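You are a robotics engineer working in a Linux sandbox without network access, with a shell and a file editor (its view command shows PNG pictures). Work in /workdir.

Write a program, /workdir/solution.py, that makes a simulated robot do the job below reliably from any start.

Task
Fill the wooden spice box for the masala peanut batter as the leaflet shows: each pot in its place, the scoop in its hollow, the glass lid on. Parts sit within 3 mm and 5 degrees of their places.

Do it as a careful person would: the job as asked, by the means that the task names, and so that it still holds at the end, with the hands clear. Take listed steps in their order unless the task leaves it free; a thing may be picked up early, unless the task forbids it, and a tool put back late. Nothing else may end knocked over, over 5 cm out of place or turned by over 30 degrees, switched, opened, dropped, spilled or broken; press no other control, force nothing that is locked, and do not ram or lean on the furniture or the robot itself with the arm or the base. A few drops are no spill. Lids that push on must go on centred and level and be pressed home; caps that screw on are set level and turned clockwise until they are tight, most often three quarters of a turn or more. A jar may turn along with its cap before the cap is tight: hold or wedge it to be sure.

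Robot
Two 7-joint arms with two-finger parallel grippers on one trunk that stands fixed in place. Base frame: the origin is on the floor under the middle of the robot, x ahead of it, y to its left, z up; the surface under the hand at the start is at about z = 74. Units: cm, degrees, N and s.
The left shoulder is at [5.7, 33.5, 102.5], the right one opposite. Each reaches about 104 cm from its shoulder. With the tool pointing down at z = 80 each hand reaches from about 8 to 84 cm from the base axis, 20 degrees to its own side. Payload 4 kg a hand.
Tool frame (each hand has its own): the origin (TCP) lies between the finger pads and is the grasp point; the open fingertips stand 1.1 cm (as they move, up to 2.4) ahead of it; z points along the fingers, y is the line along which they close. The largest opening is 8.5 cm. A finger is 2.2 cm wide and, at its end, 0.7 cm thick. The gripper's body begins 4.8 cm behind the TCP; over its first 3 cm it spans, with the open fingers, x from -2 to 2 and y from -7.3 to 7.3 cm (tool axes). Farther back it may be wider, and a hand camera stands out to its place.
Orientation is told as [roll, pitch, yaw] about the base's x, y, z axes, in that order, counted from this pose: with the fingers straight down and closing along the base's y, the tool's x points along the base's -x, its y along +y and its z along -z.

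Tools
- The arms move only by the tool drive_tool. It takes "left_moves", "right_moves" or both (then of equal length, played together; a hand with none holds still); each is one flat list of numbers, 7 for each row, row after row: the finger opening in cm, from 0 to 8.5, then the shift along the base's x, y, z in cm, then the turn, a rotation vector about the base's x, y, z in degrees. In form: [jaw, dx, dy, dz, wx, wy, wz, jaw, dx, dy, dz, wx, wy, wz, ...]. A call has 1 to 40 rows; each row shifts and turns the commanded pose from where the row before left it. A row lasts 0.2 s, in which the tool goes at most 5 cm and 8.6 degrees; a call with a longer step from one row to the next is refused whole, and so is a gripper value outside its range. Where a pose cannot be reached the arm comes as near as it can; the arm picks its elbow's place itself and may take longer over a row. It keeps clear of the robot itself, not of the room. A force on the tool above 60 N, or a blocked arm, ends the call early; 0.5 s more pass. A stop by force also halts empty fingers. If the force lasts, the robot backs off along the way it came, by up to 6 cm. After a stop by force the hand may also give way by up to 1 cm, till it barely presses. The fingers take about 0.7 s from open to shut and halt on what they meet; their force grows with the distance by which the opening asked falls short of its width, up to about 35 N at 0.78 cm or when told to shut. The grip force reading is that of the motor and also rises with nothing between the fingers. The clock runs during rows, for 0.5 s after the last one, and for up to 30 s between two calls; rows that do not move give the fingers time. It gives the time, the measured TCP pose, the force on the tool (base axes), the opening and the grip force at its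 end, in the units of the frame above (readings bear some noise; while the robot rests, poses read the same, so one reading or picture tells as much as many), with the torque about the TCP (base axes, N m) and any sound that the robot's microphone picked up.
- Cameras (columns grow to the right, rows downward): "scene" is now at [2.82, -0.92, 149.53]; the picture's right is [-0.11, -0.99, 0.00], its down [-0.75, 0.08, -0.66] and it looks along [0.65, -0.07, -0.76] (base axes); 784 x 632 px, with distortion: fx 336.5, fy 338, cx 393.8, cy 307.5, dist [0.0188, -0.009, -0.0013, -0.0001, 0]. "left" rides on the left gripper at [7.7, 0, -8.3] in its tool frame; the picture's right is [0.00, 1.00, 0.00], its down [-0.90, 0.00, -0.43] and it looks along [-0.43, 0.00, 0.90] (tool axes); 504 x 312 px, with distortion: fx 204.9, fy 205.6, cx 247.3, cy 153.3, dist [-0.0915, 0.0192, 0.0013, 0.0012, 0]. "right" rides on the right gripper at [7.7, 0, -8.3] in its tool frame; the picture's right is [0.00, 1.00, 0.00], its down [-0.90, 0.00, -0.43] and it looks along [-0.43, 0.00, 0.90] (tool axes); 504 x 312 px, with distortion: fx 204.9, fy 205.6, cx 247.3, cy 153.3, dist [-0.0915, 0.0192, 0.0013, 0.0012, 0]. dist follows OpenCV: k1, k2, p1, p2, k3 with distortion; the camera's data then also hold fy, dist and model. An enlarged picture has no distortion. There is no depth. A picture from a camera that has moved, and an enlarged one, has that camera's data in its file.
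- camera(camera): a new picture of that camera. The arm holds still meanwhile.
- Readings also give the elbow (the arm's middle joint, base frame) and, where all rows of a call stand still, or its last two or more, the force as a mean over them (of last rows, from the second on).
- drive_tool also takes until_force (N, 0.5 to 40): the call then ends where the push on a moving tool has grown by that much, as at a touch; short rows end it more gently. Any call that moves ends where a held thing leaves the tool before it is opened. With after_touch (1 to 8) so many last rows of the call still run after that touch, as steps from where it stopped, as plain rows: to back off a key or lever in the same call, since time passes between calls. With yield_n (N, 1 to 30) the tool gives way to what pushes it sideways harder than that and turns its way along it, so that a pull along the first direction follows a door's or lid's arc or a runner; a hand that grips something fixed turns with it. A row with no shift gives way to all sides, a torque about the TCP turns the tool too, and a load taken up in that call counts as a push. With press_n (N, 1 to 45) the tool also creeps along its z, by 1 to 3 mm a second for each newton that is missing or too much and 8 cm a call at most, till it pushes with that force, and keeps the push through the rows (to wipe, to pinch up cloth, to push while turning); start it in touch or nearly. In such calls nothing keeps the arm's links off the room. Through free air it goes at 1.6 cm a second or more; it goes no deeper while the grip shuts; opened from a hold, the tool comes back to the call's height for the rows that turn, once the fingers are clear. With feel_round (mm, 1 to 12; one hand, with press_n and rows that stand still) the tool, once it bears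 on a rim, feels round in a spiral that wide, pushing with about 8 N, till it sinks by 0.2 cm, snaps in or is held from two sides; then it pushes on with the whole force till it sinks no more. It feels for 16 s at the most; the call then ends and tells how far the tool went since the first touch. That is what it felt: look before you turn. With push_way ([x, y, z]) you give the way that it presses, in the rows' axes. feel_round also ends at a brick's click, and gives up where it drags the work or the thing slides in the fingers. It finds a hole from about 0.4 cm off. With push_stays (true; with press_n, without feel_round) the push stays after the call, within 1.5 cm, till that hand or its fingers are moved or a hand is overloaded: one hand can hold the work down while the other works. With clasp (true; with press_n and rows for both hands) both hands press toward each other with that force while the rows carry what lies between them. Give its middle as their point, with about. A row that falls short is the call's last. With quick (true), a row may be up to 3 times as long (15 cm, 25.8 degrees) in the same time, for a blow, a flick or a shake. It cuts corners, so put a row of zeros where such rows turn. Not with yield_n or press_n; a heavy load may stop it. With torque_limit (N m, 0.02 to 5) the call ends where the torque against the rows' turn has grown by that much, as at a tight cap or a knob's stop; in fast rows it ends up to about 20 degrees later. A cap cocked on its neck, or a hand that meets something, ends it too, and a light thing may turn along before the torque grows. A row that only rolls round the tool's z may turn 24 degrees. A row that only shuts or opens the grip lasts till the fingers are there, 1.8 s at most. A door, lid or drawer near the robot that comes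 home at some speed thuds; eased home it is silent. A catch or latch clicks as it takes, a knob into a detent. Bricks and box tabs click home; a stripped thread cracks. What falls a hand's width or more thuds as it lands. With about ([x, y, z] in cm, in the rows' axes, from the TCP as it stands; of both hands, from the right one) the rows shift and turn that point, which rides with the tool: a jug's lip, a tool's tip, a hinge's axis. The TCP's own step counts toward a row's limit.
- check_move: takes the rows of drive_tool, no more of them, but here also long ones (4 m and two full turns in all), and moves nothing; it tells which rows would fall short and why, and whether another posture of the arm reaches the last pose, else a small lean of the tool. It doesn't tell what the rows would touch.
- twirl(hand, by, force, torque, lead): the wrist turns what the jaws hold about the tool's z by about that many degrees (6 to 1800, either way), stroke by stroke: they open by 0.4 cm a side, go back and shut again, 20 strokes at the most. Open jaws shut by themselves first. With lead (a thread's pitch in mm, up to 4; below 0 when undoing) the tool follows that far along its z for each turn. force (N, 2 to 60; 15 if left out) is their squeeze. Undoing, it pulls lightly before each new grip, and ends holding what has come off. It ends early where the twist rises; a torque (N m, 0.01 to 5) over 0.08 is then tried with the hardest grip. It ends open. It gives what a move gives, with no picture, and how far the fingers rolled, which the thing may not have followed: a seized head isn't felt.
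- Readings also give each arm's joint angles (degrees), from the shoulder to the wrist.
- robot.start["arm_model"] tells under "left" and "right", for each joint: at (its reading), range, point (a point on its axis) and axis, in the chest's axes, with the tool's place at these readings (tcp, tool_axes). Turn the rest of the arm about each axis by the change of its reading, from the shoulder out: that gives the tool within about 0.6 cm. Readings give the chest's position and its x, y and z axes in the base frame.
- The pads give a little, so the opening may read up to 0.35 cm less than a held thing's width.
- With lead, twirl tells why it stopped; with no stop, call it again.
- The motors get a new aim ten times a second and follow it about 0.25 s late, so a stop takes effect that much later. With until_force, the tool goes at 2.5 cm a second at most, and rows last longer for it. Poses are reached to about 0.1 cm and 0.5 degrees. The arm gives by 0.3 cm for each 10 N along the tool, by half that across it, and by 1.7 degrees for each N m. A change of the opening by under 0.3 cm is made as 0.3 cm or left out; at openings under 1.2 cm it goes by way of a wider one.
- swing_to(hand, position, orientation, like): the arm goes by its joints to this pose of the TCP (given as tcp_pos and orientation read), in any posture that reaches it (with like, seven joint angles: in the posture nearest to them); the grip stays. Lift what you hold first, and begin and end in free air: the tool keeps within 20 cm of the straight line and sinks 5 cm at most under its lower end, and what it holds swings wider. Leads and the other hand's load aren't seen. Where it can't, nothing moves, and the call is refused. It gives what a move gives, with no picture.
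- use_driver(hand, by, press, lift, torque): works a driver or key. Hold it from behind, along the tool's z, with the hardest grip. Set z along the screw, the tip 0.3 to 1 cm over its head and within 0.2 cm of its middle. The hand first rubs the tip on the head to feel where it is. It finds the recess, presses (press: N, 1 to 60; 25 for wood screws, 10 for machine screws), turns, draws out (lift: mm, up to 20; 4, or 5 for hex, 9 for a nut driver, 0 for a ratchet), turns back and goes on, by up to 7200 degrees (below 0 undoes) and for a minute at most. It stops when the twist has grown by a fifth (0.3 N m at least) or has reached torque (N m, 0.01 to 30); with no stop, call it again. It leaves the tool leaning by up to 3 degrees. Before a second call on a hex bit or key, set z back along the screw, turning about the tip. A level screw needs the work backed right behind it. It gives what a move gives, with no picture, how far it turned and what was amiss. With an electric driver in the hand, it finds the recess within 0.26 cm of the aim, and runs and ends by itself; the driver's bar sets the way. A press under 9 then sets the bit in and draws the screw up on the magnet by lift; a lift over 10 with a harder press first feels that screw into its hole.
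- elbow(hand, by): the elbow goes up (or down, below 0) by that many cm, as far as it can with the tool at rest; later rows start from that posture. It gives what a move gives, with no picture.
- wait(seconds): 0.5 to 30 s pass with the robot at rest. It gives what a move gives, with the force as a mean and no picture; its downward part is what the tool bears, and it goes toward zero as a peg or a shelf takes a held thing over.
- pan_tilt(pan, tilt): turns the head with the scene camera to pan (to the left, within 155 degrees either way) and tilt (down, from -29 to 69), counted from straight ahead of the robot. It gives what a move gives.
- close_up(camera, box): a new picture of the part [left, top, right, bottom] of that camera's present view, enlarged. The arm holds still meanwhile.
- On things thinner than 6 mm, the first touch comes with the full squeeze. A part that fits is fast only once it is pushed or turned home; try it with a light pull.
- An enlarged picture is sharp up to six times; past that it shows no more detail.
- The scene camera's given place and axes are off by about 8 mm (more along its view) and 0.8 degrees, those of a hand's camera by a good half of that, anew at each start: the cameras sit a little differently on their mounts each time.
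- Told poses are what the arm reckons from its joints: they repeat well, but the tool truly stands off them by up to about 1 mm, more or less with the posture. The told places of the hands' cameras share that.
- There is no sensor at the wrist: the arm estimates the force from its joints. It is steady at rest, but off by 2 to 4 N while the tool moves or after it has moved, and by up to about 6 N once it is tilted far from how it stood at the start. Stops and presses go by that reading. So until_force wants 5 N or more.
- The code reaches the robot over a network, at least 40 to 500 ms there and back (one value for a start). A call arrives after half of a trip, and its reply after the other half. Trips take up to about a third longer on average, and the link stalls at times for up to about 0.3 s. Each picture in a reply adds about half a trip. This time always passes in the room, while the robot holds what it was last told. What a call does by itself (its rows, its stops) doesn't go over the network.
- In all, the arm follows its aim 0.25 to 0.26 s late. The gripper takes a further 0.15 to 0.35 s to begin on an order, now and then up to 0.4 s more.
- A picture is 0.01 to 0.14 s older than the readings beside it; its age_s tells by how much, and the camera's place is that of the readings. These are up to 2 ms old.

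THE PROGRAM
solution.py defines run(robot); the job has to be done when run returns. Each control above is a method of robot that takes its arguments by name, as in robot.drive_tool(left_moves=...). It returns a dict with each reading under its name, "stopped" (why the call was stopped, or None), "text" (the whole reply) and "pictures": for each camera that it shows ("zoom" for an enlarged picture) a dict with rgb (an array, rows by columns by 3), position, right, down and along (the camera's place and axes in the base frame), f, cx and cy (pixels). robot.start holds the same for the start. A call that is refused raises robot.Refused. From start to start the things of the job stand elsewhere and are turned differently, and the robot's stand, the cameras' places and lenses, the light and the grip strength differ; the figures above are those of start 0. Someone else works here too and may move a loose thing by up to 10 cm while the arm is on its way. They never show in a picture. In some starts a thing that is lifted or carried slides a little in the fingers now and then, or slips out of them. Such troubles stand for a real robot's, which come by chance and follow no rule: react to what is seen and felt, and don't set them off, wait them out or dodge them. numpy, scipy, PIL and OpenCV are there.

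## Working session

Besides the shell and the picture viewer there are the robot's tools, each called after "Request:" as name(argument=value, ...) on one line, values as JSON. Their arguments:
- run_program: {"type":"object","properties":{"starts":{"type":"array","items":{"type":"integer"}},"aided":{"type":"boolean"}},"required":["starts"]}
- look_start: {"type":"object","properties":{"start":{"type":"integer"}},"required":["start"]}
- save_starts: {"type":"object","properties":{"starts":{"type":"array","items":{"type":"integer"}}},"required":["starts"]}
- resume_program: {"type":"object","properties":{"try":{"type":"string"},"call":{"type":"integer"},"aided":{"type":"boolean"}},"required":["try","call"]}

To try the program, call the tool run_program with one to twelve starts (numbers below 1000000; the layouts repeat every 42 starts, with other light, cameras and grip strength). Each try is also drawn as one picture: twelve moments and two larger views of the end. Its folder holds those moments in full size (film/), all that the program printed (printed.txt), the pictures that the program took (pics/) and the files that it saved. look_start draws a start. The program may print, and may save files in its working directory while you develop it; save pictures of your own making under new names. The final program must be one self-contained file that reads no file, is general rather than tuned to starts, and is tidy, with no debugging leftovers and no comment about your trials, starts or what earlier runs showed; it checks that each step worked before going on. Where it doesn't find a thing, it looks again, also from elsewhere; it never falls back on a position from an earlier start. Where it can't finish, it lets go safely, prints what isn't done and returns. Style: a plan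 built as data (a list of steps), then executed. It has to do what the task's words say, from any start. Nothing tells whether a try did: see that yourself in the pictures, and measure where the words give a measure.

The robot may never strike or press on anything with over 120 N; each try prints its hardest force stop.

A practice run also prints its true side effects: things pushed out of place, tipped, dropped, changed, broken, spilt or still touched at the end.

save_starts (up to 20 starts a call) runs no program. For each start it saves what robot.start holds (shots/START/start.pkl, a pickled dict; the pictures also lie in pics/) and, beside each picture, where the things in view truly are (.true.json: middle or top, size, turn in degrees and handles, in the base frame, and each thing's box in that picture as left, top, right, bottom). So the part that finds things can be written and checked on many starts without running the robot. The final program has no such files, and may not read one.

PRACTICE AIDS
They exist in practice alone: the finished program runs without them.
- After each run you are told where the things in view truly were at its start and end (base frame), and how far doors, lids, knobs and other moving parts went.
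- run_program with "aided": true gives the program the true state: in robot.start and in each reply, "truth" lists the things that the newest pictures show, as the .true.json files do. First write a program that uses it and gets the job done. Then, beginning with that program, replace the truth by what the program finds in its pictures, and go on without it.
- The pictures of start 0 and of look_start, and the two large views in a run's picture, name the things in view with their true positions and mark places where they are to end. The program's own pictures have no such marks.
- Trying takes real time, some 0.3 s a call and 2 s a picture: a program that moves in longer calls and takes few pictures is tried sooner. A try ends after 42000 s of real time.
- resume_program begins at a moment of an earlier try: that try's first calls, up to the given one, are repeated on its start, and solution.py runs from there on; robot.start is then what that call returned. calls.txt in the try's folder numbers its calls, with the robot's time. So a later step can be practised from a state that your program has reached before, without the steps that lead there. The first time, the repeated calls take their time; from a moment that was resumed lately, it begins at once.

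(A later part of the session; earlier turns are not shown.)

```bash
cd /workdir/dev; cat src/40_models.py src/45_fit.py
```

```text
# ---------------------------------------------------------------- the parts' outlines

# An outline is a function of the eye's place that gives short straight pieces, all in the part's
# frame: their ends, the way out of the surface they bound, and that surface's tone or sort.
Edges = namedtuple("Edges", "ends out sort")
# A convex body: the hull of the points, rounded off by the radius.
Body = namedtuple("Body", "points radius tone")


def pieces(start, end, out, sort, length=1.0, trim=0.15):
    span = np.linalg.norm(end - start)
    trim = min(trim / span, 0.1)
    cuts = np.linspace(trim, 1 - trim, max(1, round(span / length)) + 1)[:, None] * (end - start) + start
    return [(ends, out, sort) for ends in zip(cuts, cuts[1:])]


def rectangle(middle, half, z, way, sort, length):
    """The four sides of a level rectangle; way is 1 if they face outward and -1 if inward."""
    listed = []
    for sx, sy in ((1, 0), (0, 1), (-1, 0), (0, -1)):
        centre = np.array([middle[0] + sx * half[0], middle[1] + sy * half[1], z])
        along = np.array([-sy * half[0], sx * half[1], 0])
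        listed += pieces(centre - along, centre + along, way * np.array([sx, sy, 0.0]), sort, length, 0.25)
    return listed


def edges_of(listed):
    return Edges(*(np.array(column) for column in zip(*listed)))


def some(edges, keep):
    return Edges(*(column[keep] for column in edges))


def joined(*several):
    return Edges(*(np.concatenate(columns) for columns in zip(*several)))


def silhouette(bodies, eye, length=1.0):
    """The outline that several convex bodies have together."""
    cloud = np.vstack([body.points for body in bodies])
    ahead = unit(np.clip(eye, cloud.min(0), cloud.max(0)) - eye)
    across = np.linalg.svd(ahead[None])[2][1:].T

    def flat(points):
        return (100 * (points - eye) @ across / ((points - eye) @ ahead[:, None] + 0.01)).astype(np.float32)

    rings = [body.points[cv2.convexHull(flat(body.points), returnPoints=False)[:, 0]] for body in bodies]
    listed = []
    for body, ring in zip(bodies, rings):
        others = [flat(other) for other in rings if other is not ring]
        for start, end in zip(ring, np.roll(ring, -1, 0)):
            out = unit(np.cross(end - start, start - eye))
            out *= np.sign(out @ (start - body.points.mean(0)))
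            span, seen = np.linalg.norm(end - start), np.linalg.norm(np.cross(end - start, unit(start - eye)))
            if seen < 0.3:
                continue
            for piece in pieces(start + body.radius * out, end + body.radius * out, out, body.tone,
                                length * span / seen):
                beside = flat(np.mean(piece[0], 0)).tolist()
                if all(cv2.pointPolygonTest(other, beside, False) < 0 for other in others):
                    listed.append(piece)
    return edges_of(listed)


def cuboid(half, low, high, radius, tone):
    return Body(CORNERS * (np.array([*half, (high - low) / 2]) - radius) + (0, 0, (low + high) / 2), radius, tone)


def cone(x, foot, top, low, high, radius, tone):
    turns = np.radians(np.arange(0, 360, 22.5))
    return Body(np.array([(x + (outer - radius) * np.cos(turn), (outer - radius) * np.sin(turn), z) for turn in turns
                          for outer, z in ((foot, low + radius), (top, high - radius))]), radius, tone)


BOX_RIMS = edges_of(rectangle((HOLLOW_MIDDLE, 0), HOLLOW_HALF, BOX_TOP, -1, "rim", 2.0) + [
    piece for row, column in itertools.product((-1, 0, 1), repeat=2) for piece in rectangle(
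        (CELL_MIDDLE + row * CELL_PITCH, column * CELL_PITCH), (CELL_HALF, CELL_HALF), BOX_TOP, -1, "rim", 2.5)])
BOX_BODY = Body(np.vstack([cuboid(BOX_HALF, 0, LEDGE, 0, "wood").points,
                           cuboid(BLOCK_HALF, LEDGE, BOX_TOP, 0, "wood").points]), 0.0, "wood")
SCOOP_BODIES = [cone(BOWL_AT, 0.85, BOWL_RADIUS, 0, SCOOP_HEIGHT, 0.1, "scoop"),
                Body(np.array([(x, side * half, z) for x, half in ((-3.2, 0.1), (SCOOP_HALF - 0.35, 0.32))
                               for side in (-1, 1) for z in (0.35, SCOOP_HEIGHT - 0.35)]), 0.35, "scoop")]
KNOB_BODY = cone(0, KNOB_RADIUS, KNOB_RADIUS, KNOB_TOP - 1.2, KNOB_TOP, 0.25, "brass")
LID_FOOT = edges_of(rectangle((0, 0), np.array(BOX_HALF) - LID_WALL, 0.0, -1, "wood", 2.5))


def box_outline(eye):
    return joined(BOX_RIMS, silhouette([BOX_BODY], eye, 3.0))


def lid_outline(eye):
    """Its outer edges, its knob, and through the glass the lower edges of the far walls."""
    middle = LID_FOOT.ends.mean(1)
    through = middle + (eye - middle) * LID_RIM / eye[2]
    open_to_view = (np.abs(through[:, :2]) < np.array(BOX_HALF) - LID_WALL - 0.3).all(1)
    return joined(silhouette([cuboid(BOX_HALF, 0, LID_RIM, 0, "wood")], eye, 2.5), some(LID_FOOT, open_to_view),
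                  silhouette([KNOB_BODY], eye))


def scoop_outline(eye):
    return silhouette(SCOOP_BODIES, eye)


def pot_outline(colour, eye):
    """Its silhouette, less the sides that are seen so flat that they mirror their surroundings."""
    edges = silhouette([cuboid((POT_HALF, POT_HALF), 0, POT_HEIGHT, POT_ROUND, colour)], eye, 0.8)
    middle = edges.ends.mean(1) - (0, 0, POT_HEIGHT / 2)
    facing = unit(eye - edges.ends.mean(1)) * np.sign(middle)
    on_side = np.abs(middle) > np.array([POT_HALF, POT_HALF, POT_HEIGHT / 2]) - POT_ROUND - 0.05
    return some(edges, ~(on_side & (facing > 0) & (facing < 0.2)).any(1))


def spice_outline(colour, eye):
    """Where a pot's wall meets or hides the spice."""
    listed = []
    for out in np.array([(1.0, 0, 0), (0, 1, 0), (-1, 0, 0), (0, -1, 0)]):
        centre = SPICE_HALF * out + (0, 0, POT_HEIGHT - POT_ROUND if eye @ out > SPICE_HALF else SPICE_HEIGHT)
        along = np.cross((0, 0, 1.8), out)
        listed += pieces(centre - along, centre + along, -out, "salt" if colour == "white" else "spice", 0.9)
    return edges_of(listed)


def held_outline(name, eye):
    """What can be made out of a part in the fingers; these are as black as the black pot and shade it."""
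    if name in ("scoop", "lid"):
        return outline_of(name)(eye)
    edges = joined(pot_outline(name, eye), spice_outline(name, eye))
    clear = np.where(edges.sort == "spice", edges.out[:, 0] < 0.5, np.abs(edges.out[:, 1]) < 0.5)
    return some(edges, clear | (name != "black"))


def outline_of(name):
    return {"box": box_outline, "lid": lid_outline, "scoop": scoop_outline}.get(name, partial(pot_outline, name))


def assembly(parts):
    """The outline of several parts, given by name with their poses in one frame."""
    def outline(eye):
        found = []
        for name, pose in parts.items():
            ends, out, sort = outline_of(name)(apply(inverse(pose), eye))
            edges = Edges(apply(pose, ends), out @ pose[:3, :3].T, sort)
            found.append(some(edges, ~hidden(eye, edges.ends.mean(1), blocks_of(parts, but=name), 0.1)))
        return joined(*found)
    return outline


# ---------------------------------------------------------------- fitting an outline to edges

Matches = namedtuple("Matches", "view points pixels normals scale tried")
Fit = namedtuple("Fit", "pose mount support count")
# How far a part's three shifts and three turns may be off.
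FLAT = (3, 3, 0.002, 0.002, 0.002, 20)
LEVEL = (3, 3, 0.6, 0.002, 0.002, 20)
LOOSE = (1, 1, 1, 5, 5, 10)
ANY_HEIGHT = (3, 3, 3, 0.002, 0.002, 20)
ANY_WAY = (3, 3, 3, 20, 20, 20)


def slope(profiles):
    """The change across an edge, along the second axis of the sampled profiles."""
    return gaussian_filter1d(profiles, 3, axis=1, order=1) * 7.5


def spice_strength(colours):
    """The profiles end on the spice; a change counts only if the spice's tint lasts from there on."""
    light = np.log(colours + 10)
    tint = gaussian_filter1d(light - light.mean(2, keepdims=True), 2, axis=1)
    unlike = np.linalg.norm(tint - tint[:, -8:].mean(1, keepdims=True), axis=2)
    lasts = np.exp(-(np.maximum.accumulate(unlike[:, ::-1], axis=1)[:, ::-1] / 0.07) ** 2)
    change = slope(light)
    shade = change.mean(2)
    contrast = np.hypot(np.linalg.norm(change - shade[..., None], axis=2), 0.2 * shade)
    return contrast / 0.03 * np.roll(lasts, -8, 1)


def edge_strength(colours, sort):
    """How much each place on the profiles looks like an edge of that sort; 1 is the least that counts."""
    if sort == "spice":
        return spice_strength(colours)
    light = (colours + 20) ** 1.3
    change = slope(light) / (1.3 * light.mean(1, keepdims=True))
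    if sort == "salt":
        return -change[..., 1] / 0.05
    if sort == "rim":
        return -change[..., 0] / 0.05 * ((colours[..., 0] > 1.08 * colours[..., 1]).all(1))[:, None]
    shade = change.mean(2)
    contrast = np.hypot(np.linalg.norm(change - shade[..., None], axis=2), 0.4 * shade)
    alike = likeness(colours, sort)
    most = maximum_filter1d(alike, 9, axis=1)
    inner, outer = np.roll(most, 4, 1), np.roll(most, -11, 1)
    return contrast / 0.03 * np.clip(gaussian_filter1d(inner - outer, 1, axis=1) * 2, 0, 1)


def match_edges(view, pose, outline, reach, blocks=()):
    """Look across each visible piece of the outline for its edge in the picture."""
    edges = outline(apply(inverse(pose), view.eye))
    ends = apply(pose, edges.ends)
    middle = ends.mean(1)
    keep = view.sees(ends[:, 0], blocks) & view.sees(ends[:, 1], blocks) & view.sees(middle, blocks)
    if not keep.any():
        return Matches(view, *(np.zeros((0, n)) for n in (3, 2, 2)), np.zeros(0), 0)
    edges, ends, middle = some(edges, keep), ends[keep], middle[keep]
    pixels, centre, scale = view.project(ends), view.project(middle), view.scale(middle)
    normal = unit(pixels[:, 1] - pixels[:, 0])[:, ::-1] * (1, -1)
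    outward = view.project(middle + 0.1 * edges.out @ pose[:3, :3].T) - centre
    normal *= np.where((normal * outward).sum(1) < 0, -1, 1)[:, None]
    step = max(0.8 / np.median(scale), reach / 10, 0.03) / 3
    count = int(np.ceil(max(reach, 0.9 * ("spice" in edges.sort)) / step)) + 14
    offsets = np.arange(-count, count + 1) * step
    line = pixels[:, :1] + np.linspace(0, 1, 10)[:, None] * (pixels[:, 1:] - pixels[:, :1])
    across = (offsets * scale[:, None])[..., None] * normal[:, None]
    colours = view.sample(line[:, :, None] + across[:, None]).mean(1)
    strength = np.zeros(colours.shape[:2])
    for sort in set(edges.sort):
        strength[edges.sort == sort] = edge_strength(colours[edges.sort == sort], sort)
    peak = (strength[:, 1:-1] > strength[:, :-2]) & (strength[:, 1:-1] >= strength[:, 2:]) & (strength[:, 1:-1] > 1)
    near = np.exp(-0.5 * (offsets[1:-1] / reach) ** 2) * (np.abs(offsets[1:-1]) <= reach)
    merit = np.log1p(np.abs(strength[:, 1:-1])) * peak * near
    rows, best = np.arange(len(merit)), merit.argmax(1) + 1
    before, at, after = (strength[rows, best + k] for k in (-1, 0, 1))
    shift = offsets[best] + step * np.clip(0.5 * (after - before) / (2 * at - before - after + 1e-9), -0.5, 0.5)
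    found = merit.max(1) > 0
    return Matches(view, edges.ends.mean(1)[found], (centre + (shift * scale)[:, None] * normal)[found],
                   normal[found], scale[found], len(found))


def misfit(matches, pose, camera=None):
    seen = matches.view.project(apply(pose, matches.points), camera)
    return ((seen - matches.pixels) * matches.normals).sum(1) / matches.scale


def fit(views, outline, pose, freedom=FLAT, reaches=(0.5, 0.25, 0.12), blocks=(), mount_freedom=()):
    """Move the pose, and if it is free the camera on its mount, until the outline lies on the edges.

    support is the share of the visible outline that has an edge within 0.6 mm or a pixel.
    """
    spread = np.array([*freedom, *mount_freedom], float)
    cameras, views = [view.pose for view in views], [copy(view) for view in views]
    x = np.zeros(len(spread))

    def unpack(x):
        return pose @ nudge(x[:6] * spread[:6]), nudge(x[6:] * spread[6:]) if mount_freedom else np.eye(4)

    def errors(x):
        moved, mount = unpack(x)
        return np.concatenate([misfit(m, moved, camera @ mount) for m, camera in zip(matches, cameras)])

    def residuals(x):
        error = errors(x) / (reach / 3)
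        return np.concatenate([np.sign(error) * np.sqrt(np.log1p(error ** 2)), x])

    for reach in reaches:
        matches = [match_edges(view, unpack(x)[0], outline, reach, blocks) for view in views]
        x = least_squares(residuals, x, method="lm", max_nfev=200).x
        for view, camera in zip(views, cameras):
            view.pose = camera @ unpack(x)[1]
    close = np.abs(errors(x)) < np.maximum(0.06, 1 / np.concatenate([m.scale for m in matches]))
    return Fit(*unpack(x), close.sum() / max(1, sum(m.tried for m in matches)), int(close.sum()))
```

```bash
cd /workdir/dev; cat src/50_find.py src/55_fallen.py
```

```text
# ---------------------------------------------------------------- finding a part

# The patch of colour that gives a part away: its tone, its height over the part's foot and its width.
# Then how far the part's middle may lie from that patch, groups of turns to try, and the merit that proves it.
Clue = namedtuple("Clue", "tone height width span yaws proof")
CLUES = {
    "box": Clue("wood", BOX_TOP, 19, 6.3, np.arange(-45, 315, 3.0).reshape(4, -1), 1.1),
    "lid": Clue("brass", KNOB_TOP - 0.5, 2, 2.0, np.arange(-45, 135, 3.0).reshape(2, -1), 0.8),
    "scoop": Clue("scoop", 0.7, 5, 5.0, np.arange(0, 360, 6.0).reshape(2, -1), 1.3),
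    "pot": Clue(None, 3.0, 5, 3.5, np.arange(0, 90, 7.5).reshape(1, -1), 1.0),
}
TABLE_X, TABLE_Y = (47, 89), (-85, 85)
LOOSE_Z = TABLE_Z + TRAY_FLOOR / 2
# merit adds up how well the colours and how well the edges agree, each from 0 to 1.
Sighting = namedtuple("Sighting", "pose merit")


def kind_of(name):
    return name if name in CLUES else "pot"


def patches(view, name, area, z, count=3):
    """Where in the area the picture has most of the part's colour."""
    clue = CLUES[kind_of(name)]
    low, high = np.transpose(area)
    spots = grid(*np.transpose([low - clue.width / 2, high + clue.width / 2]), 0.5, z + clue.height)
    alike = view.sample(view.project(spots), view.tone(clue.tone or name))
    alike *= view.sees(spots.reshape(-1, 3)).reshape(alike.shape)
    share = cv2.blur(alike, (2 * clue.width + 1,) * 2, borderType=cv2.BORDER_CONSTANT)
    share *= ((spots[..., :2] >= low) & (spots[..., :2] <= high)).all(2)
    least = max(0.06, 0.25 * share.max()) if name != "box" else max(0.2, 0.75 * share.max())
    for _ in range(count):
        best = np.unravel_index(share.argmax(), share.shape)
        if share[best] < least:
            return
        yield np.array([*spots[best][:2], z])
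        share[np.linalg.norm(spots - spots[best], axis=2) < max(5, clue.width)] = 0


def parting(view, edges, pose, shifts):
    """For each shift of the pose, how many of the edges part their own colour from the others."""
    total = np.zeros(len(shifts))
    for sort in sorted(set(edges.sort)):
        ends, out, _ = some(edges, edges.sort == sort)
        # The leaflet is white too, but it is wide.
        offsets = (-0.25, 0.4, 1.5, 3.0, 4.5) if sort == "white" else (-0.25, 0.4)
        inner, *outer = (view.project(apply(pose, ends.mean(1) + by * out) + shifts[:, None]) for by in offsets)
        if sort == "rim":
            bright, dark = (view.sample(pixels)[..., 0] + 20 for pixels in (inner, outer[0]))
            parted = np.tanh(3 * np.log(bright / dark)) * view.sample(inner, view.tone("wood"))
        else:
            parted = view.sample(inner, view.tone(sort)) - np.max([view.sample(p, view.tone(sort)) for p in outer], 0)
        total += (parted * (view.inside(inner) & view.inside(outer[0]))).sum(1)
    return total


def match_colours(view, outline, centre, span, yaws, step):
    """The pose near the centre at which the outline best parts the colours."""
    shifts = grid((-span, span), (-span, span), step, 0.0).reshape(-1, 3)
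    scores = []
    for yaw in yaws:
        edges = outline(apply(inverse(upright(*centre, yaw)), view.eye))
        scores.append(parting(view, edges, upright(*centre, yaw), shifts) / len(edges.sort))
    turn, shift = np.unravel_index(np.argmax(scores), np.shape(scores))
    return upright(*(centre + shifts[shift]), yaws[turn])


def search(view, name, outline, area, z):
    """Poses in the area at which the part may stand."""
    clue = CLUES[kind_of(name)]
    for centre, yaws in itertools.product(patches(view, name, area, z), clue.yaws):
        rough = match_colours(view, outline, centre, clue.span, yaws, 0.45)
        yield match_colours(view, outline, rough[:3, 3], 0.45,
                            yaw_of(rough) + np.linspace(-1, 1, 7) * (yaws[1] - yaws[0]), 0.15)


def floor_under(view, name, pose, blocks):
    """The height of the table or of a tray's floor, if the colours round the part's foot show one of them."""
    half = (SCOOP_HALF, 1.0) if name == "scoop" else (POT_HALF, POT_HALF)
    ring = apply(pose, edges_of(rectangle((0, 0), np.add(half, 0.5), 0.0, 1, "", 0.7)).ends.mean(1))
    pixels = view.project(ring[view.sees(ring, [*blocks, *part_blocks(name, pose)])])
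    if len(pixels) < 4:
        return None
    table, tray, wood = (view.sample(pixels[None], view.tone(tone)).mean() for tone in ("table", "tray", "wood"))
    return None if abs(table - tray) < max(0.2, wood) else TABLE_Z + TRAY_FLOOR * (tray > table)


def sighting(views, name, outline, guess, blocks=(), freedom=LEVEL, reaches=(0.4, 0.25, 0.12)):
    """Measure the part, starting from the guess."""
    found = fit(views, outline, guess, freedom, reaches, blocks)
    if freedom is LEVEL and lean_of(guess) < 1 and name not in ("box", "lid"):
        floor = floor_under(views[0], name, found.pose, blocks)
        if floor is not None and abs(floor - found.pose[2, 3]) < 2.0:
            ray = apply(found.pose, (0, 0, CLUES[kind_of(name)].height)) - views[0].eye
            standing = frame(ray * (floor - found.pose[2, 3]) / ray[2]) @ found.pose
            found = fit(views, outline, standing, FLAT, reaches, blocks)
    parted = weight = 0.0
    for view in views:
        edges = outline(apply(inverse(found.pose), view.eye))
        seen = view.sees(apply(found.pose, edges.ends.mean(1) + 0.2 * edges.out), blocks)
        parted += parting(view, some(edges, seen), found.pose, np.zeros((1, 3)))[0]
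        weight += max(seen.sum(), len(seen) / 2, 1)
    within_reach = TABLE_X[0] < found.pose[0, 3] < TABLE_X[1]
    return Sighting(found.pose, within_reach * (parted / weight + found.support * min(1, found.count / 10)))


def proven(name, sightings, doubt=0.0):
    """The pose of the best sighting, if its merit proves it in spite of the doubt."""
    best = max(sightings, key=lambda one: one.merit, default=None)
    return best.pose if best and best.merit - doubt >= CLUES[kind_of(name)].proof else None


def around(pose, span):
    """The area of the table within span of the pose."""
    return np.clip(pose[:2, 3:] + (-span, span), *np.transpose([TABLE_X, TABLE_Y])[:, :, None])


def locate(view, name, outline, last, span, blocks, doubt=0.0):
    """Measure a part that is where it was, or else stands within span of there."""
    seen = [sighting([view], name, outline, last, blocks)]
    if proven(name, seen, 0.6) is None:
        seen += [sighting([view], name, outline, guess, blocks)
                 for guess in search(view, name, outline, around(last, span), last[2, 3])]
    return proven(name, seen, doubt)


# ---------------------------------------------------------------- measuring a part that has fallen

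def turned(height, angles):
    """Poses turned by rolls, pitches and yaws about a point at that height."""
    return [frame((0, 0, height), axes) @ frame((0, 0, -height))
            for axes in Rotation.from_euler("xyz", list(angles), degrees=True).as_matrix()]


# The ways in which a part can rest, as its pose in the frame that it would have if it stood upright there.
LIES = {
    "pot": turned(POT_HEIGHT / 2, [(0, 0, 0), (90, 0, 0), (-90, 0, 0), (0, 90, 0), (0, -90, 0), (180, 0, 0)]),
    "scoop": turned(SCOOP_HEIGHT / 2, [(0, 0, 0), (90, 0, 0), (-90, 0, 0), (180, 0, 0)]),
    "lid": [np.eye(4)],
}
# The ways in which it may lean on other things.
LEANS = {
    "pot": turned(POT_HEIGHT / 2, itertools.product(range(-45, 45, 15), range(-45, 46, 15), range(-45, 45, 15))),
    "scoop": turned(SCOOP_HEIGHT / 2, itertools.product(range(-45, 91, 45), range(-30, 31, 10), (-8, 0, 8, 180))),
    "lid": turned(KNOB_TOP, itertools.product(range(-16, 17, 8), range(-16, 17, 8), range(-12, 13, 4))),
}


def label_signs(view, colour, pose):
    """The label runs round the upper part of a pot's walls."""
    total = 0.0
    for side in (0, 90, 180, 270):
        wall = pose @ upright(yaw=side)
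        band = apply(wall, grid((3.5, 4.3), (-1.3, 1.3), 0.1, POT_HALF)[..., ::-1])
        facing, pixels = unit(view.eye - band.mean((0, 1))) @ wall[:3, 0], view.project(band)
        if facing > 0.3 and view.sees(band[::13, 4]).all() and view.sample(pixels, view.tone(colour)).mean() > 0.15:
            light = np.log(view.sample(pixels).mean(2) + 20)
            total += facing * (min(np.abs(light[2:] - light[:-2]).mean(), 0.25) - 0.03) / 0.06
    return total


def top_signs(view, name, pose):
    """How well a picture bears out that the part's top is where the pose has it; below zero it speaks against it."""
    facing = unit(view.eye - apply(pose, (0, 0, CLUES[kind_of(name)].height))) @ pose[:3, 2]
    if name == "lid":
        return 0.0
    if name == "scoop":
        spots = [(BOWL_AT, 0, SCOOP_HEIGHT)] + [(x, 0, SCOOP_HEIGHT / 2) for x in range(-2, 5)]
        bowl, *handle = view.sample(view.project(apply(pose, spots))[None])[0, :, 0] + 10
        return (facing > 0.5) * np.clip(np.log(np.median(handle) / bowl) / 0.25 - 1, -1, 1)
    spice = match_edges(view, pose, partial(spice_outline, name), 0.2)
    return label_signs(view, name, pose) + (facing > 0.5) * (len(spice.points) - spice.tried / 2) / 16


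def locate_roughly(view, name, last, blocks):
    """The likeliest level pose of a part that has come down near the last one, on the table or on other things."""
    seen = [sighting([view], name, outline_of(name), guess, blocks, FLAT) for z in (0, 2.6, 5.2)
            for guess in search(view, name, outline_of(name), around(last, 14), LOOSE_Z + z)]
    return max(seen, key=lambda one: one.merit).pose if seen else None


def locate_fallen(views, name, rough, eye, blocks):
    """Measure a part that was roughly seen from the eye; it may lean any way and lie on any side."""
    kind, outline = kind_of(name), outline_of(name)
    measure = partial(sighting, views, name, outline, blocks=blocks, freedom=ANY_WAY, reaches=(0.6, 0.4, 0.25, 0.12))
    ray = rough[:3, 3] - eye
    level = max((measure(frame(ray * by / ray[2]) @ rough, freedom=ANY_HEIGHT, reaches=(1.2, 0.8, 0.5, 0.25, 0.12))
                 for by in (-2.6, -1.3, 0, 1.3, 2.6)), key=lambda one: one.merit)
    shifts = np.array(list(itertools.product(range(-2, 3), repeat=3))) * (0.35, 0.35, 0.6)
    guesses = []
    for pose in (level.pose @ lean for lean in LEANS[kind]):
        outlines = [outline(apply(inverse(pose), view.eye)) for view in views]
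        scores = sum(parting(view, edges, pose, shifts) / len(edges.sort) for view, edges in zip(views, outlines))
        guesses.append((scores.max(), frame(shifts[scores.argmax()]) @ pose))
    guesses.sort(key=lambda guess: -guess[0])
    leaning = max([level] + [measure(pose) for _, pose in guesses[:8]], key=lambda one: one.merit)
    best = max((measure(leaning.pose @ lie) for lie in LIES[kind]),
               key=lambda one: one.merit + 0.2 * sum(top_signs(view, name, one.pose) for view in views))
    return proven(name, [best], -0.15)
```

```bash
cd /workdir/dev; cat src/60_arm.py src/70_grasp.py
```

```text
# ---------------------------------------------------------------- the arms and the head

CAMERA_AT, CAMERA_ALONG = np.array([7.7, 0, -8.3]), np.array([-0.43, 0, 0.903])
TOOL_AT_ZERO = np.diag([-1.0, 1.0, -1.0])
ELBOW_UP = [-30, 10, 0, 100, 0, 65, 0]
TRAVEL_Z = 87.0


class Trouble(Exception):
    """A part of a step did not work."""


def enlarged(robot, camera, pixels, size):
    """A close-up that holds the given pixels."""
    low, high = pixels.min(0), pixels.max(0)
    half = size / 2 * np.clip(((high - low) / size).max(), 0.15, 1.0)
    middle = np.clip((low + high) / 2, half, size - half)
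    box = np.concatenate([middle - half, middle + half]).round().astype(int).tolist()
    return robot.close_up(camera=camera, box=box)["pictures"]["zoom"]


class Head:
    """The scene camera."""

    def __init__(self, robot):
        self.robot, self.mount = robot, np.eye(4)
        self.lens = View(robot.start["pictures"]["scene"])
        self.gain = white_balance(robot.start["pictures"]["scene"])

    def shift(self, by):
        """From now on, place everything that is seen that much farther."""
        self.mount = inverse(self.lens.told) @ frame(by) @ self.lens.told @ self.mount

    def sweep(self):
        """Close-ups of the table, each with the stretch of y that it shows well."""
        strips = []
        for y in range(-56, 57, 28):
            pixels = self.lens.project(CORNERS * (21, 27, 3) + (67, y, TABLE_Z + 3))
            view = View(enlarged(self.robot, "scene", pixels, self.lens.size), self.mount, self.gain)
            strips.append((view, (y - 16 if y > -56 else TABLE_Y[0], y + 16 if y < 56 else TABLE_Y[1])))
        return strips


class Arm:
    """One arm. pose is what it last read, aim what it was last commanded as far as that is known."""

    def __init__(self, robot, side):
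        self.robot, self.side, self.reading = robot, side, robot.start
        self.sign = 1 if side == "left" else -1
        model = robot.start["arm_model"][side]
        chest = frame(robot.start["chest position"], np.array(robot.start["chest axes"]).T)
        shoulder, elbow, wrist = (np.array(model["point"][i]) for i in (1, 3, 5))
        self.shoulder = apply(chest, shoulder)
        self.links = [np.linalg.norm(v) for v in (elbow - shoulder, wrist - elbow, model["tcp"] - wrist)]
        self.rest = frame((42, 54 * self.sign, 104), tool_axes(25 * self.sign, 5))
        self.lens = View(robot.start["pictures"][side])
        self.gain = white_balance(robot.start["pictures"][side])
        self.camera = inverse(self.pose) @ self.lens.told
        self.mount = np.eye(4)
        self.aim, self.jaw = self.pose, 8.5

    @property
    def pose(self):
        turn = Rotation.from_euler("xyz", self.reading[self.side + "_orientation"], degrees=True)
        return frame(self.reading[self.side + "_tcp_pos"], turn.as_matrix() @ TOOL_AT_ZERO)

    @property
    def width(self):
        return self.reading[self.side + "_gripper_width"]

    def grips(self, width):
        """Whether the fingers are shut on something that wide."""
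        return -0.4 < self.width - width < 0.55 and self.width > self.jaw + 0.4

    def strain(self, pose):
        """How awkward a pose is with the elbow up: 0 is easy, 1 or more is out of bounds."""
        upper, fore, hand = self.links
        span = pose[:3, 3] - hand * pose[:3, 2] - self.shoulder
        length = np.linalg.norm(span)
        if not 30 < length < upper + fore - 0.5:
            return 9.0
        line, level = span / length, unit(np.cross((0, 0, 1), span))
        foot = (upper ** 2 - fore ** 2 + length ** 2) / (2 * length)
        forearm = unit(span - foot * line - np.sqrt(upper ** 2 - foot ** 2) * np.cross(line, level))
        hinge = unit(np.cross(forearm, pose[:3, 2]))
        bend, twist, spin = np.degrees(np.arccos(np.clip(
            [forearm @ pose[:3, 2], hinge @ level, -hinge @ pose[:3, 1]], -1, 1)))
        return max(0.0, 1 - (upper + fore - 1.5 - length) / 5, 1 - (bend - 14) / 20, 1 - (110 - bend) / 20,
                   1 - (115 - twist) / 45, 1 - (155 - spin) / 50)

    def bearing(self, point):
        way = point - self.shoulder
        return np.degrees(np.arctan2(way[1], way[0]))

    def state_of(self, pose):
        """Place and angles, with the heading counted so that the wrist never turns through its stop."""
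        angles, ahead = tool_angles(pose), self.bearing(pose[:3, 3])
        angles[0] = ahead + wrap(angles[0] - ahead)
        return np.concatenate([pose[:3, 3], angles])

    def path(self, poses, stride, turn, start=None, eased=True):
        """Poses a row apart that lead through the given ones."""
        path, state = [], self.state_of(self.aim if start is None else start)
        for goal in map(self.state_of, poses):
            change = goal - state
            rows = max(np.linalg.norm(change[:3]) / stride, np.linalg.norm(change[3:]) / turn, 0.01)
            rates = np.ones(int(np.ceil(rows)))
            if eased and rows > 1:
                rates = np.concatenate([[0.4], rates, [0.4]])
            for share in np.cumsum(rates) / rates.sum():
                between = state + share * change
                path.append(frame(between[:3], tool_axes(*between[3:])))
            state = goal
        return path

    def moves(self, path):
        rows = [[self.jaw, *(b[:3, 3] - a[:3, 3]),
                 *Rotation.from_matrix(b[:3, :3] @ a[:3, :3].T).as_rotvec(degrees=True)]
                for a, b in zip([self.aim] + path, path)]
        return {self.side + "_moves": [round(float(number), 5) for row in rows for number in row]}

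    def drive(self, path, **options):
        """Follow the path a row for each pose; returns why that was stopped, or None."""
        for first in range(0, len(path), 40):
            part = path[first:first + 40]
            self.reading = self.robot.drive_tool(**self.moves(part), **options)
            if self.reading["stopped"]:
                self.aim = self.pose
                return self.reading["stopped"]
            left = inverse(part[-1]) @ self.pose
            six = np.concatenate([left[:3, 3], Rotation.from_matrix(left[:3, :3]).as_rotvec(degrees=True)])
            # Small leftovers are mostly the joints' play, which differs from move to move.
            small = np.linalg.norm(six[:3]) < 0.35 and np.linalg.norm(six[3:]) < 1.3
            self.aim = part[-1] @ nudge(six * (0.3 if small else 1))
        return None

    def move(self, *poses, stride=4.0):
        """Go through free air."""
        stopped = self.drive(self.path(poses, stride, 7.0) + [poses[-1]])
        if stopped or apart(self.pose, poses[-1]) > 0.8:
            raise Trouble(f"the {self.side} arm did not get where it was sent ({stopped})")

    def feel(self, pose, stride=0.45):
        """Go on to the pose until something is touched; says whether it was."""
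        return bool(self.drive(self.path([pose], stride, 3.0, eased=False), until_force=8.0))

    def set_jaw(self, jaw):
        self.jaw = float(np.clip(jaw, 0, 8.5))
        self.drive([self.aim] * 3)

    def rise(self, to=TRAVEL_Z):
        if self.pose[2, 3] < to - 0.5:
            top = raised(self.aim, to - self.aim[2, 3])
            self.drive(self.path([top], 2.0, 7.0) + [top])

    def can_follow(self, poses):
        reply = self.robot.check_move(**self.moves(self.path(poses, 60.0, 45.0, eased=False)))
        return "fall short" not in reply["text"]

    def go_to_rest(self):
        """Get out of the way of the other arm and of the scene camera."""
        if apart(self.pose, self.rest) < 1:
            return
        self.rise()
        if self.pose[2, 3] < 95:
            way = self.pose[:2, 3] - self.shoulder[:2]
            nearer = self.shoulder[:2] + unit(way) * min(np.linalg.norm(way), 54)
            self.drive(self.path([frame((*nearer, 97), tool_axes(self.bearing(self.pose[:3, 3]), 10))], 4.0, 7.0))
        turn = Rotation.from_matrix(self.rest[:3, :3] @ TOOL_AT_ZERO).as_euler("xyz", degrees=True)
        try:
            self.reading = self.robot.swing_to(hand=self.side, position=self.rest[:3, 3].tolist(),
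                                               orientation=turn.tolist(), like=ELBOW_UP)
            self.aim = self.pose
        except self.robot.Refused:
            self.drive(self.path([self.rest], 4.0, 7.0))

    def viewpoint(self, target, distance, turn=0.0, tilt=25.0):
        """An easy pose from which the camera sees the target from about that far and that side, and its cost."""
        ahead, options = self.bearing(target), []
        for less, lean, back in itertools.product((1, 0.8, 0.6), range(10, 46, 5), range(-4, 15, 2)):
            axes = tool_axes(ahead + turn * less, lean)
            seen = target - back * upright(yaw=ahead)[:3, 0]
            pose = frame(seen - axes @ (CAMERA_AT + distance * CAMERA_ALONG), axes)
            cost = 2 * self.strain(pose) ** 2 + 2 * (1 - less) + abs(lean - tilt) / 30 + abs(back - 3) / 12
            options.append((cost, pose))
        return min(options, key=lambda option: option[0])

    def look(self, around=None):
        """A picture from the hand camera, enlarged on the given points if there are any."""
        if around is None:
            picture = self.robot.camera(camera=self.side)["pictures"][self.side]
        else:
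            pixels = self.lens.project(around, self.pose @ self.camera @ self.mount)
            picture = enlarged(self.robot, self.side, pixels, self.lens.size)
        return View(picture, self.mount, self.gain, gripper_blocks(self.pose, self.width))


# ---------------------------------------------------------------- choosing a grasp

# width: what the fingers close on; jaws: openings to come in with, the best first;
# turns: the turns about z that leave the part as it was; hover: how far over its grasp the hand looks;
# room: the least that the fingers need beside them; depth: how deep it goes into its place;
# slides: the ways it may have slid in the fingers, in the tool frame; play: how far it may be off those.
Kind = namedtuple("Kind", "width jaws turns hover room depth slides play")
SLIDES = [nudge((x, 0, z + 1, 0, pitch, 0)) @ frame((0, 0, -1)) for x, z, pitch in (
    (0, 0, 0), (0.6, 0, 0), (-0.6, 0, 0), (0, 0.7, 0), (0, 0, 12), (0, 0, -12), (0, 0, 26), (0, 0, -26))]
KINDS = {
    "pot": Kind(2 * POT_HALF, (7.2, 6.6, 6.1, 5.6), (0, 90, 180, 270), 7.0, 0.1, BOX_TOP - CELL_FLOOR,
                SLIDES, (0.3, 0.2, 0.3, 0.2, 1.5, 0.5)),
    "scoop": Kind(1.15, (3.8, 3.0, 2.2, 1.8), (0,), 8.5, -0.2, BOX_TOP - HOLLOW_FLOOR,
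                  SLIDES[:3], (0.3, 0.2, 0.06, 0.4, 0.6, 1.5)),
    "lid": Kind(2 * KNOB_RADIUS, (5.5, 4.0), (0, 180), 7.0, 0.1, BOX_TOP - LEDGE, SLIDES, LOOSE),
}
CARRY_Z = TABLE_Z + 8.3
# Where the hands meet to pass on a part, and how far down the scoop's handle the second one grips it.
MEETING, SECOND_GRIP = (60, 0, 93), 4.0
# part is the part's pose, hold the tool's pose in that frame, turn the part's turn in its place.
Grasp = namedtuple("Grasp", "cost arm name part hold jaw turn")


def holds(kind):
    """The tool poses, in the part's frame, at which it can be held."""
    headings, tilts, lowest, middle = {
        "pot": ((0,), range(0, 51, 5), POT_HEIGHT - 2.05, (0, 0, POT_HEIGHT - 0.8)),
        "scoop": ((0, 180), range(0, 36, 5), 0.7, (-0.4, 0, 1.2)),
        "lid": (range(0, 180, 15), range(5, 36, 5), LID_RIM + 0.3, (0, 0, KNOB_TOP - 0.6)),
    }[kind]
    for heading, tilt in itertools.product(headings, tilts):
        axes = tool_axes(heading, tilt)
        tip_height = lowest + 1.1 * abs(axes[2, 0])
        to_tip = (tip_height - middle[2]) / axes[2, 2]
        yield frame(middle + (to_tip - fingertip(KINDS[kind].width)) * axes[:, 2], axes)


def carried(part):
    """The part's pose at the height at which it passes over everything else."""
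    return raised(part, CARRY_Z - part[2, 3])


def route(kind, hold, part, goal):
    """The tool's poses from over the part to its goal."""
    return [part @ upright(z=KINDS[kind].hover) @ hold, part @ hold, carried(part) @ hold,
            carried(goal) @ hold, goal @ hold]


def best_jaw(kind, tool, others):
    """The opening that leaves the most room on both sides of the fingers, and that room."""
    others = [b for b in others if np.linalg.norm(b.pose[:3, 3] - tool[:3, 3]) < 16 + b.half.max()]
    choices = []
    for jaw in KINDS[kind].jaws:
        room = min(gap(apply(tool, hand_points(jaw)), others), (jaw - KINDS[kind].width) / 2)
        choices.append((round(room, 1), jaw))
    return max(choices)


def grasps(arms, name, pose, goal, others):
    """The ways in which one arm can take the part from its pose to the goal, the easiest first."""
    kind, found = kind_of(name), []
    for side, hold in itertools.product(KINDS[kind].turns, holds(kind)):
        part, room = pose @ upright(yaw=side), None
        for arm in arms:
            taking = max(map(arm.strain, route(kind, hold, part, goal)[:3]))
            for turn in KINDS[kind].turns if taking < 1 else ():
                poses = route(kind, hold, part, goal @ upright(yaw=turn))
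                putting = max(map(arm.strain, poses[3:]))
                if putting >= 1:
                    continue
                between = max(map(arm.strain, arm.path(poses[3:4], 12, 35, poses[2], eased=False)))
                room, jaw = best_jaw(kind, part @ hold, others) if room is None else (room, jaw)
                if between < 1.3 and room >= KINDS[kind].room:
                    swing = abs(arm.state_of(poses[3])[3] - arm.state_of(poses[2])[3])
                    cost = (taking ** 2 + putting ** 2 + 0.5 * between ** 2 + 2.5 * max(0, 0.9 - room) ** 2
                            + ((tool_angles(hold)[1] - 18) / 40) ** 2 + swing / 900)
                    found.append(Grasp(cost, arm, name, part, hold, jaw, turn))
    return sorted(found, key=lambda grasp: grasp.cost)


def meetings(giver, taker, name, part):
    """The ways to pass on a part, given in the giver's tool frame, the easiest first.

    Each is the giver's pose and the hold by which the taker gets the part from its top.
    """
    kind = KINDS[kind_of(name)]
    jaw = kind.width + 1.5
    hand, points = hand_blocks(jaw), hand_points(jaw)
    tops = [upright(SECOND_GRIP * (name == "scoop"), yaw=turn) @ hold
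            for turn, hold in itertools.product(kind.turns, holds(kind_of(name))) if tool_angles(hold)[1] < 36]
    tops = [hold for hold in tops if all(
        min(gap(apply(tool, points), hand), gap(apply(inverse(tool), points), hand)) > 0.35
        for tool in (backed(part @ hold, by) for by in (0, 2.5, 5)))]

    def cost(arm, pose):
        from_own_side, from_above, camera_up = pose[1, 2] * arm.sign < -0.3, pose[2, 2] < 0.1, -0.3 < pose[2, 0] < 0.95
        return max(arm.strain(pose), arm.strain(backed(pose, 10))) if from_own_side and from_above and camera_up else 9

    found = []
    for angles in itertools.product(range(0, 360, 20), range(-15, 61, 15), range(-90, 91, 15)):
        pose = frame(MEETING, tool_axes(*angles))
        giving = cost(giver, pose)
        for hold in tops if giving < 0.8 else ():
            taking = cost(taker, pose @ part @ hold)
            if taking < 0.8:
                found.append((giving ** 2 + taking ** 2 + ((tool_angles(hold)[1] - 18) / 60) ** 2, pose, hold))
    return [way[1:] for way in sorted(found, key=lambda way: way[0])]
```

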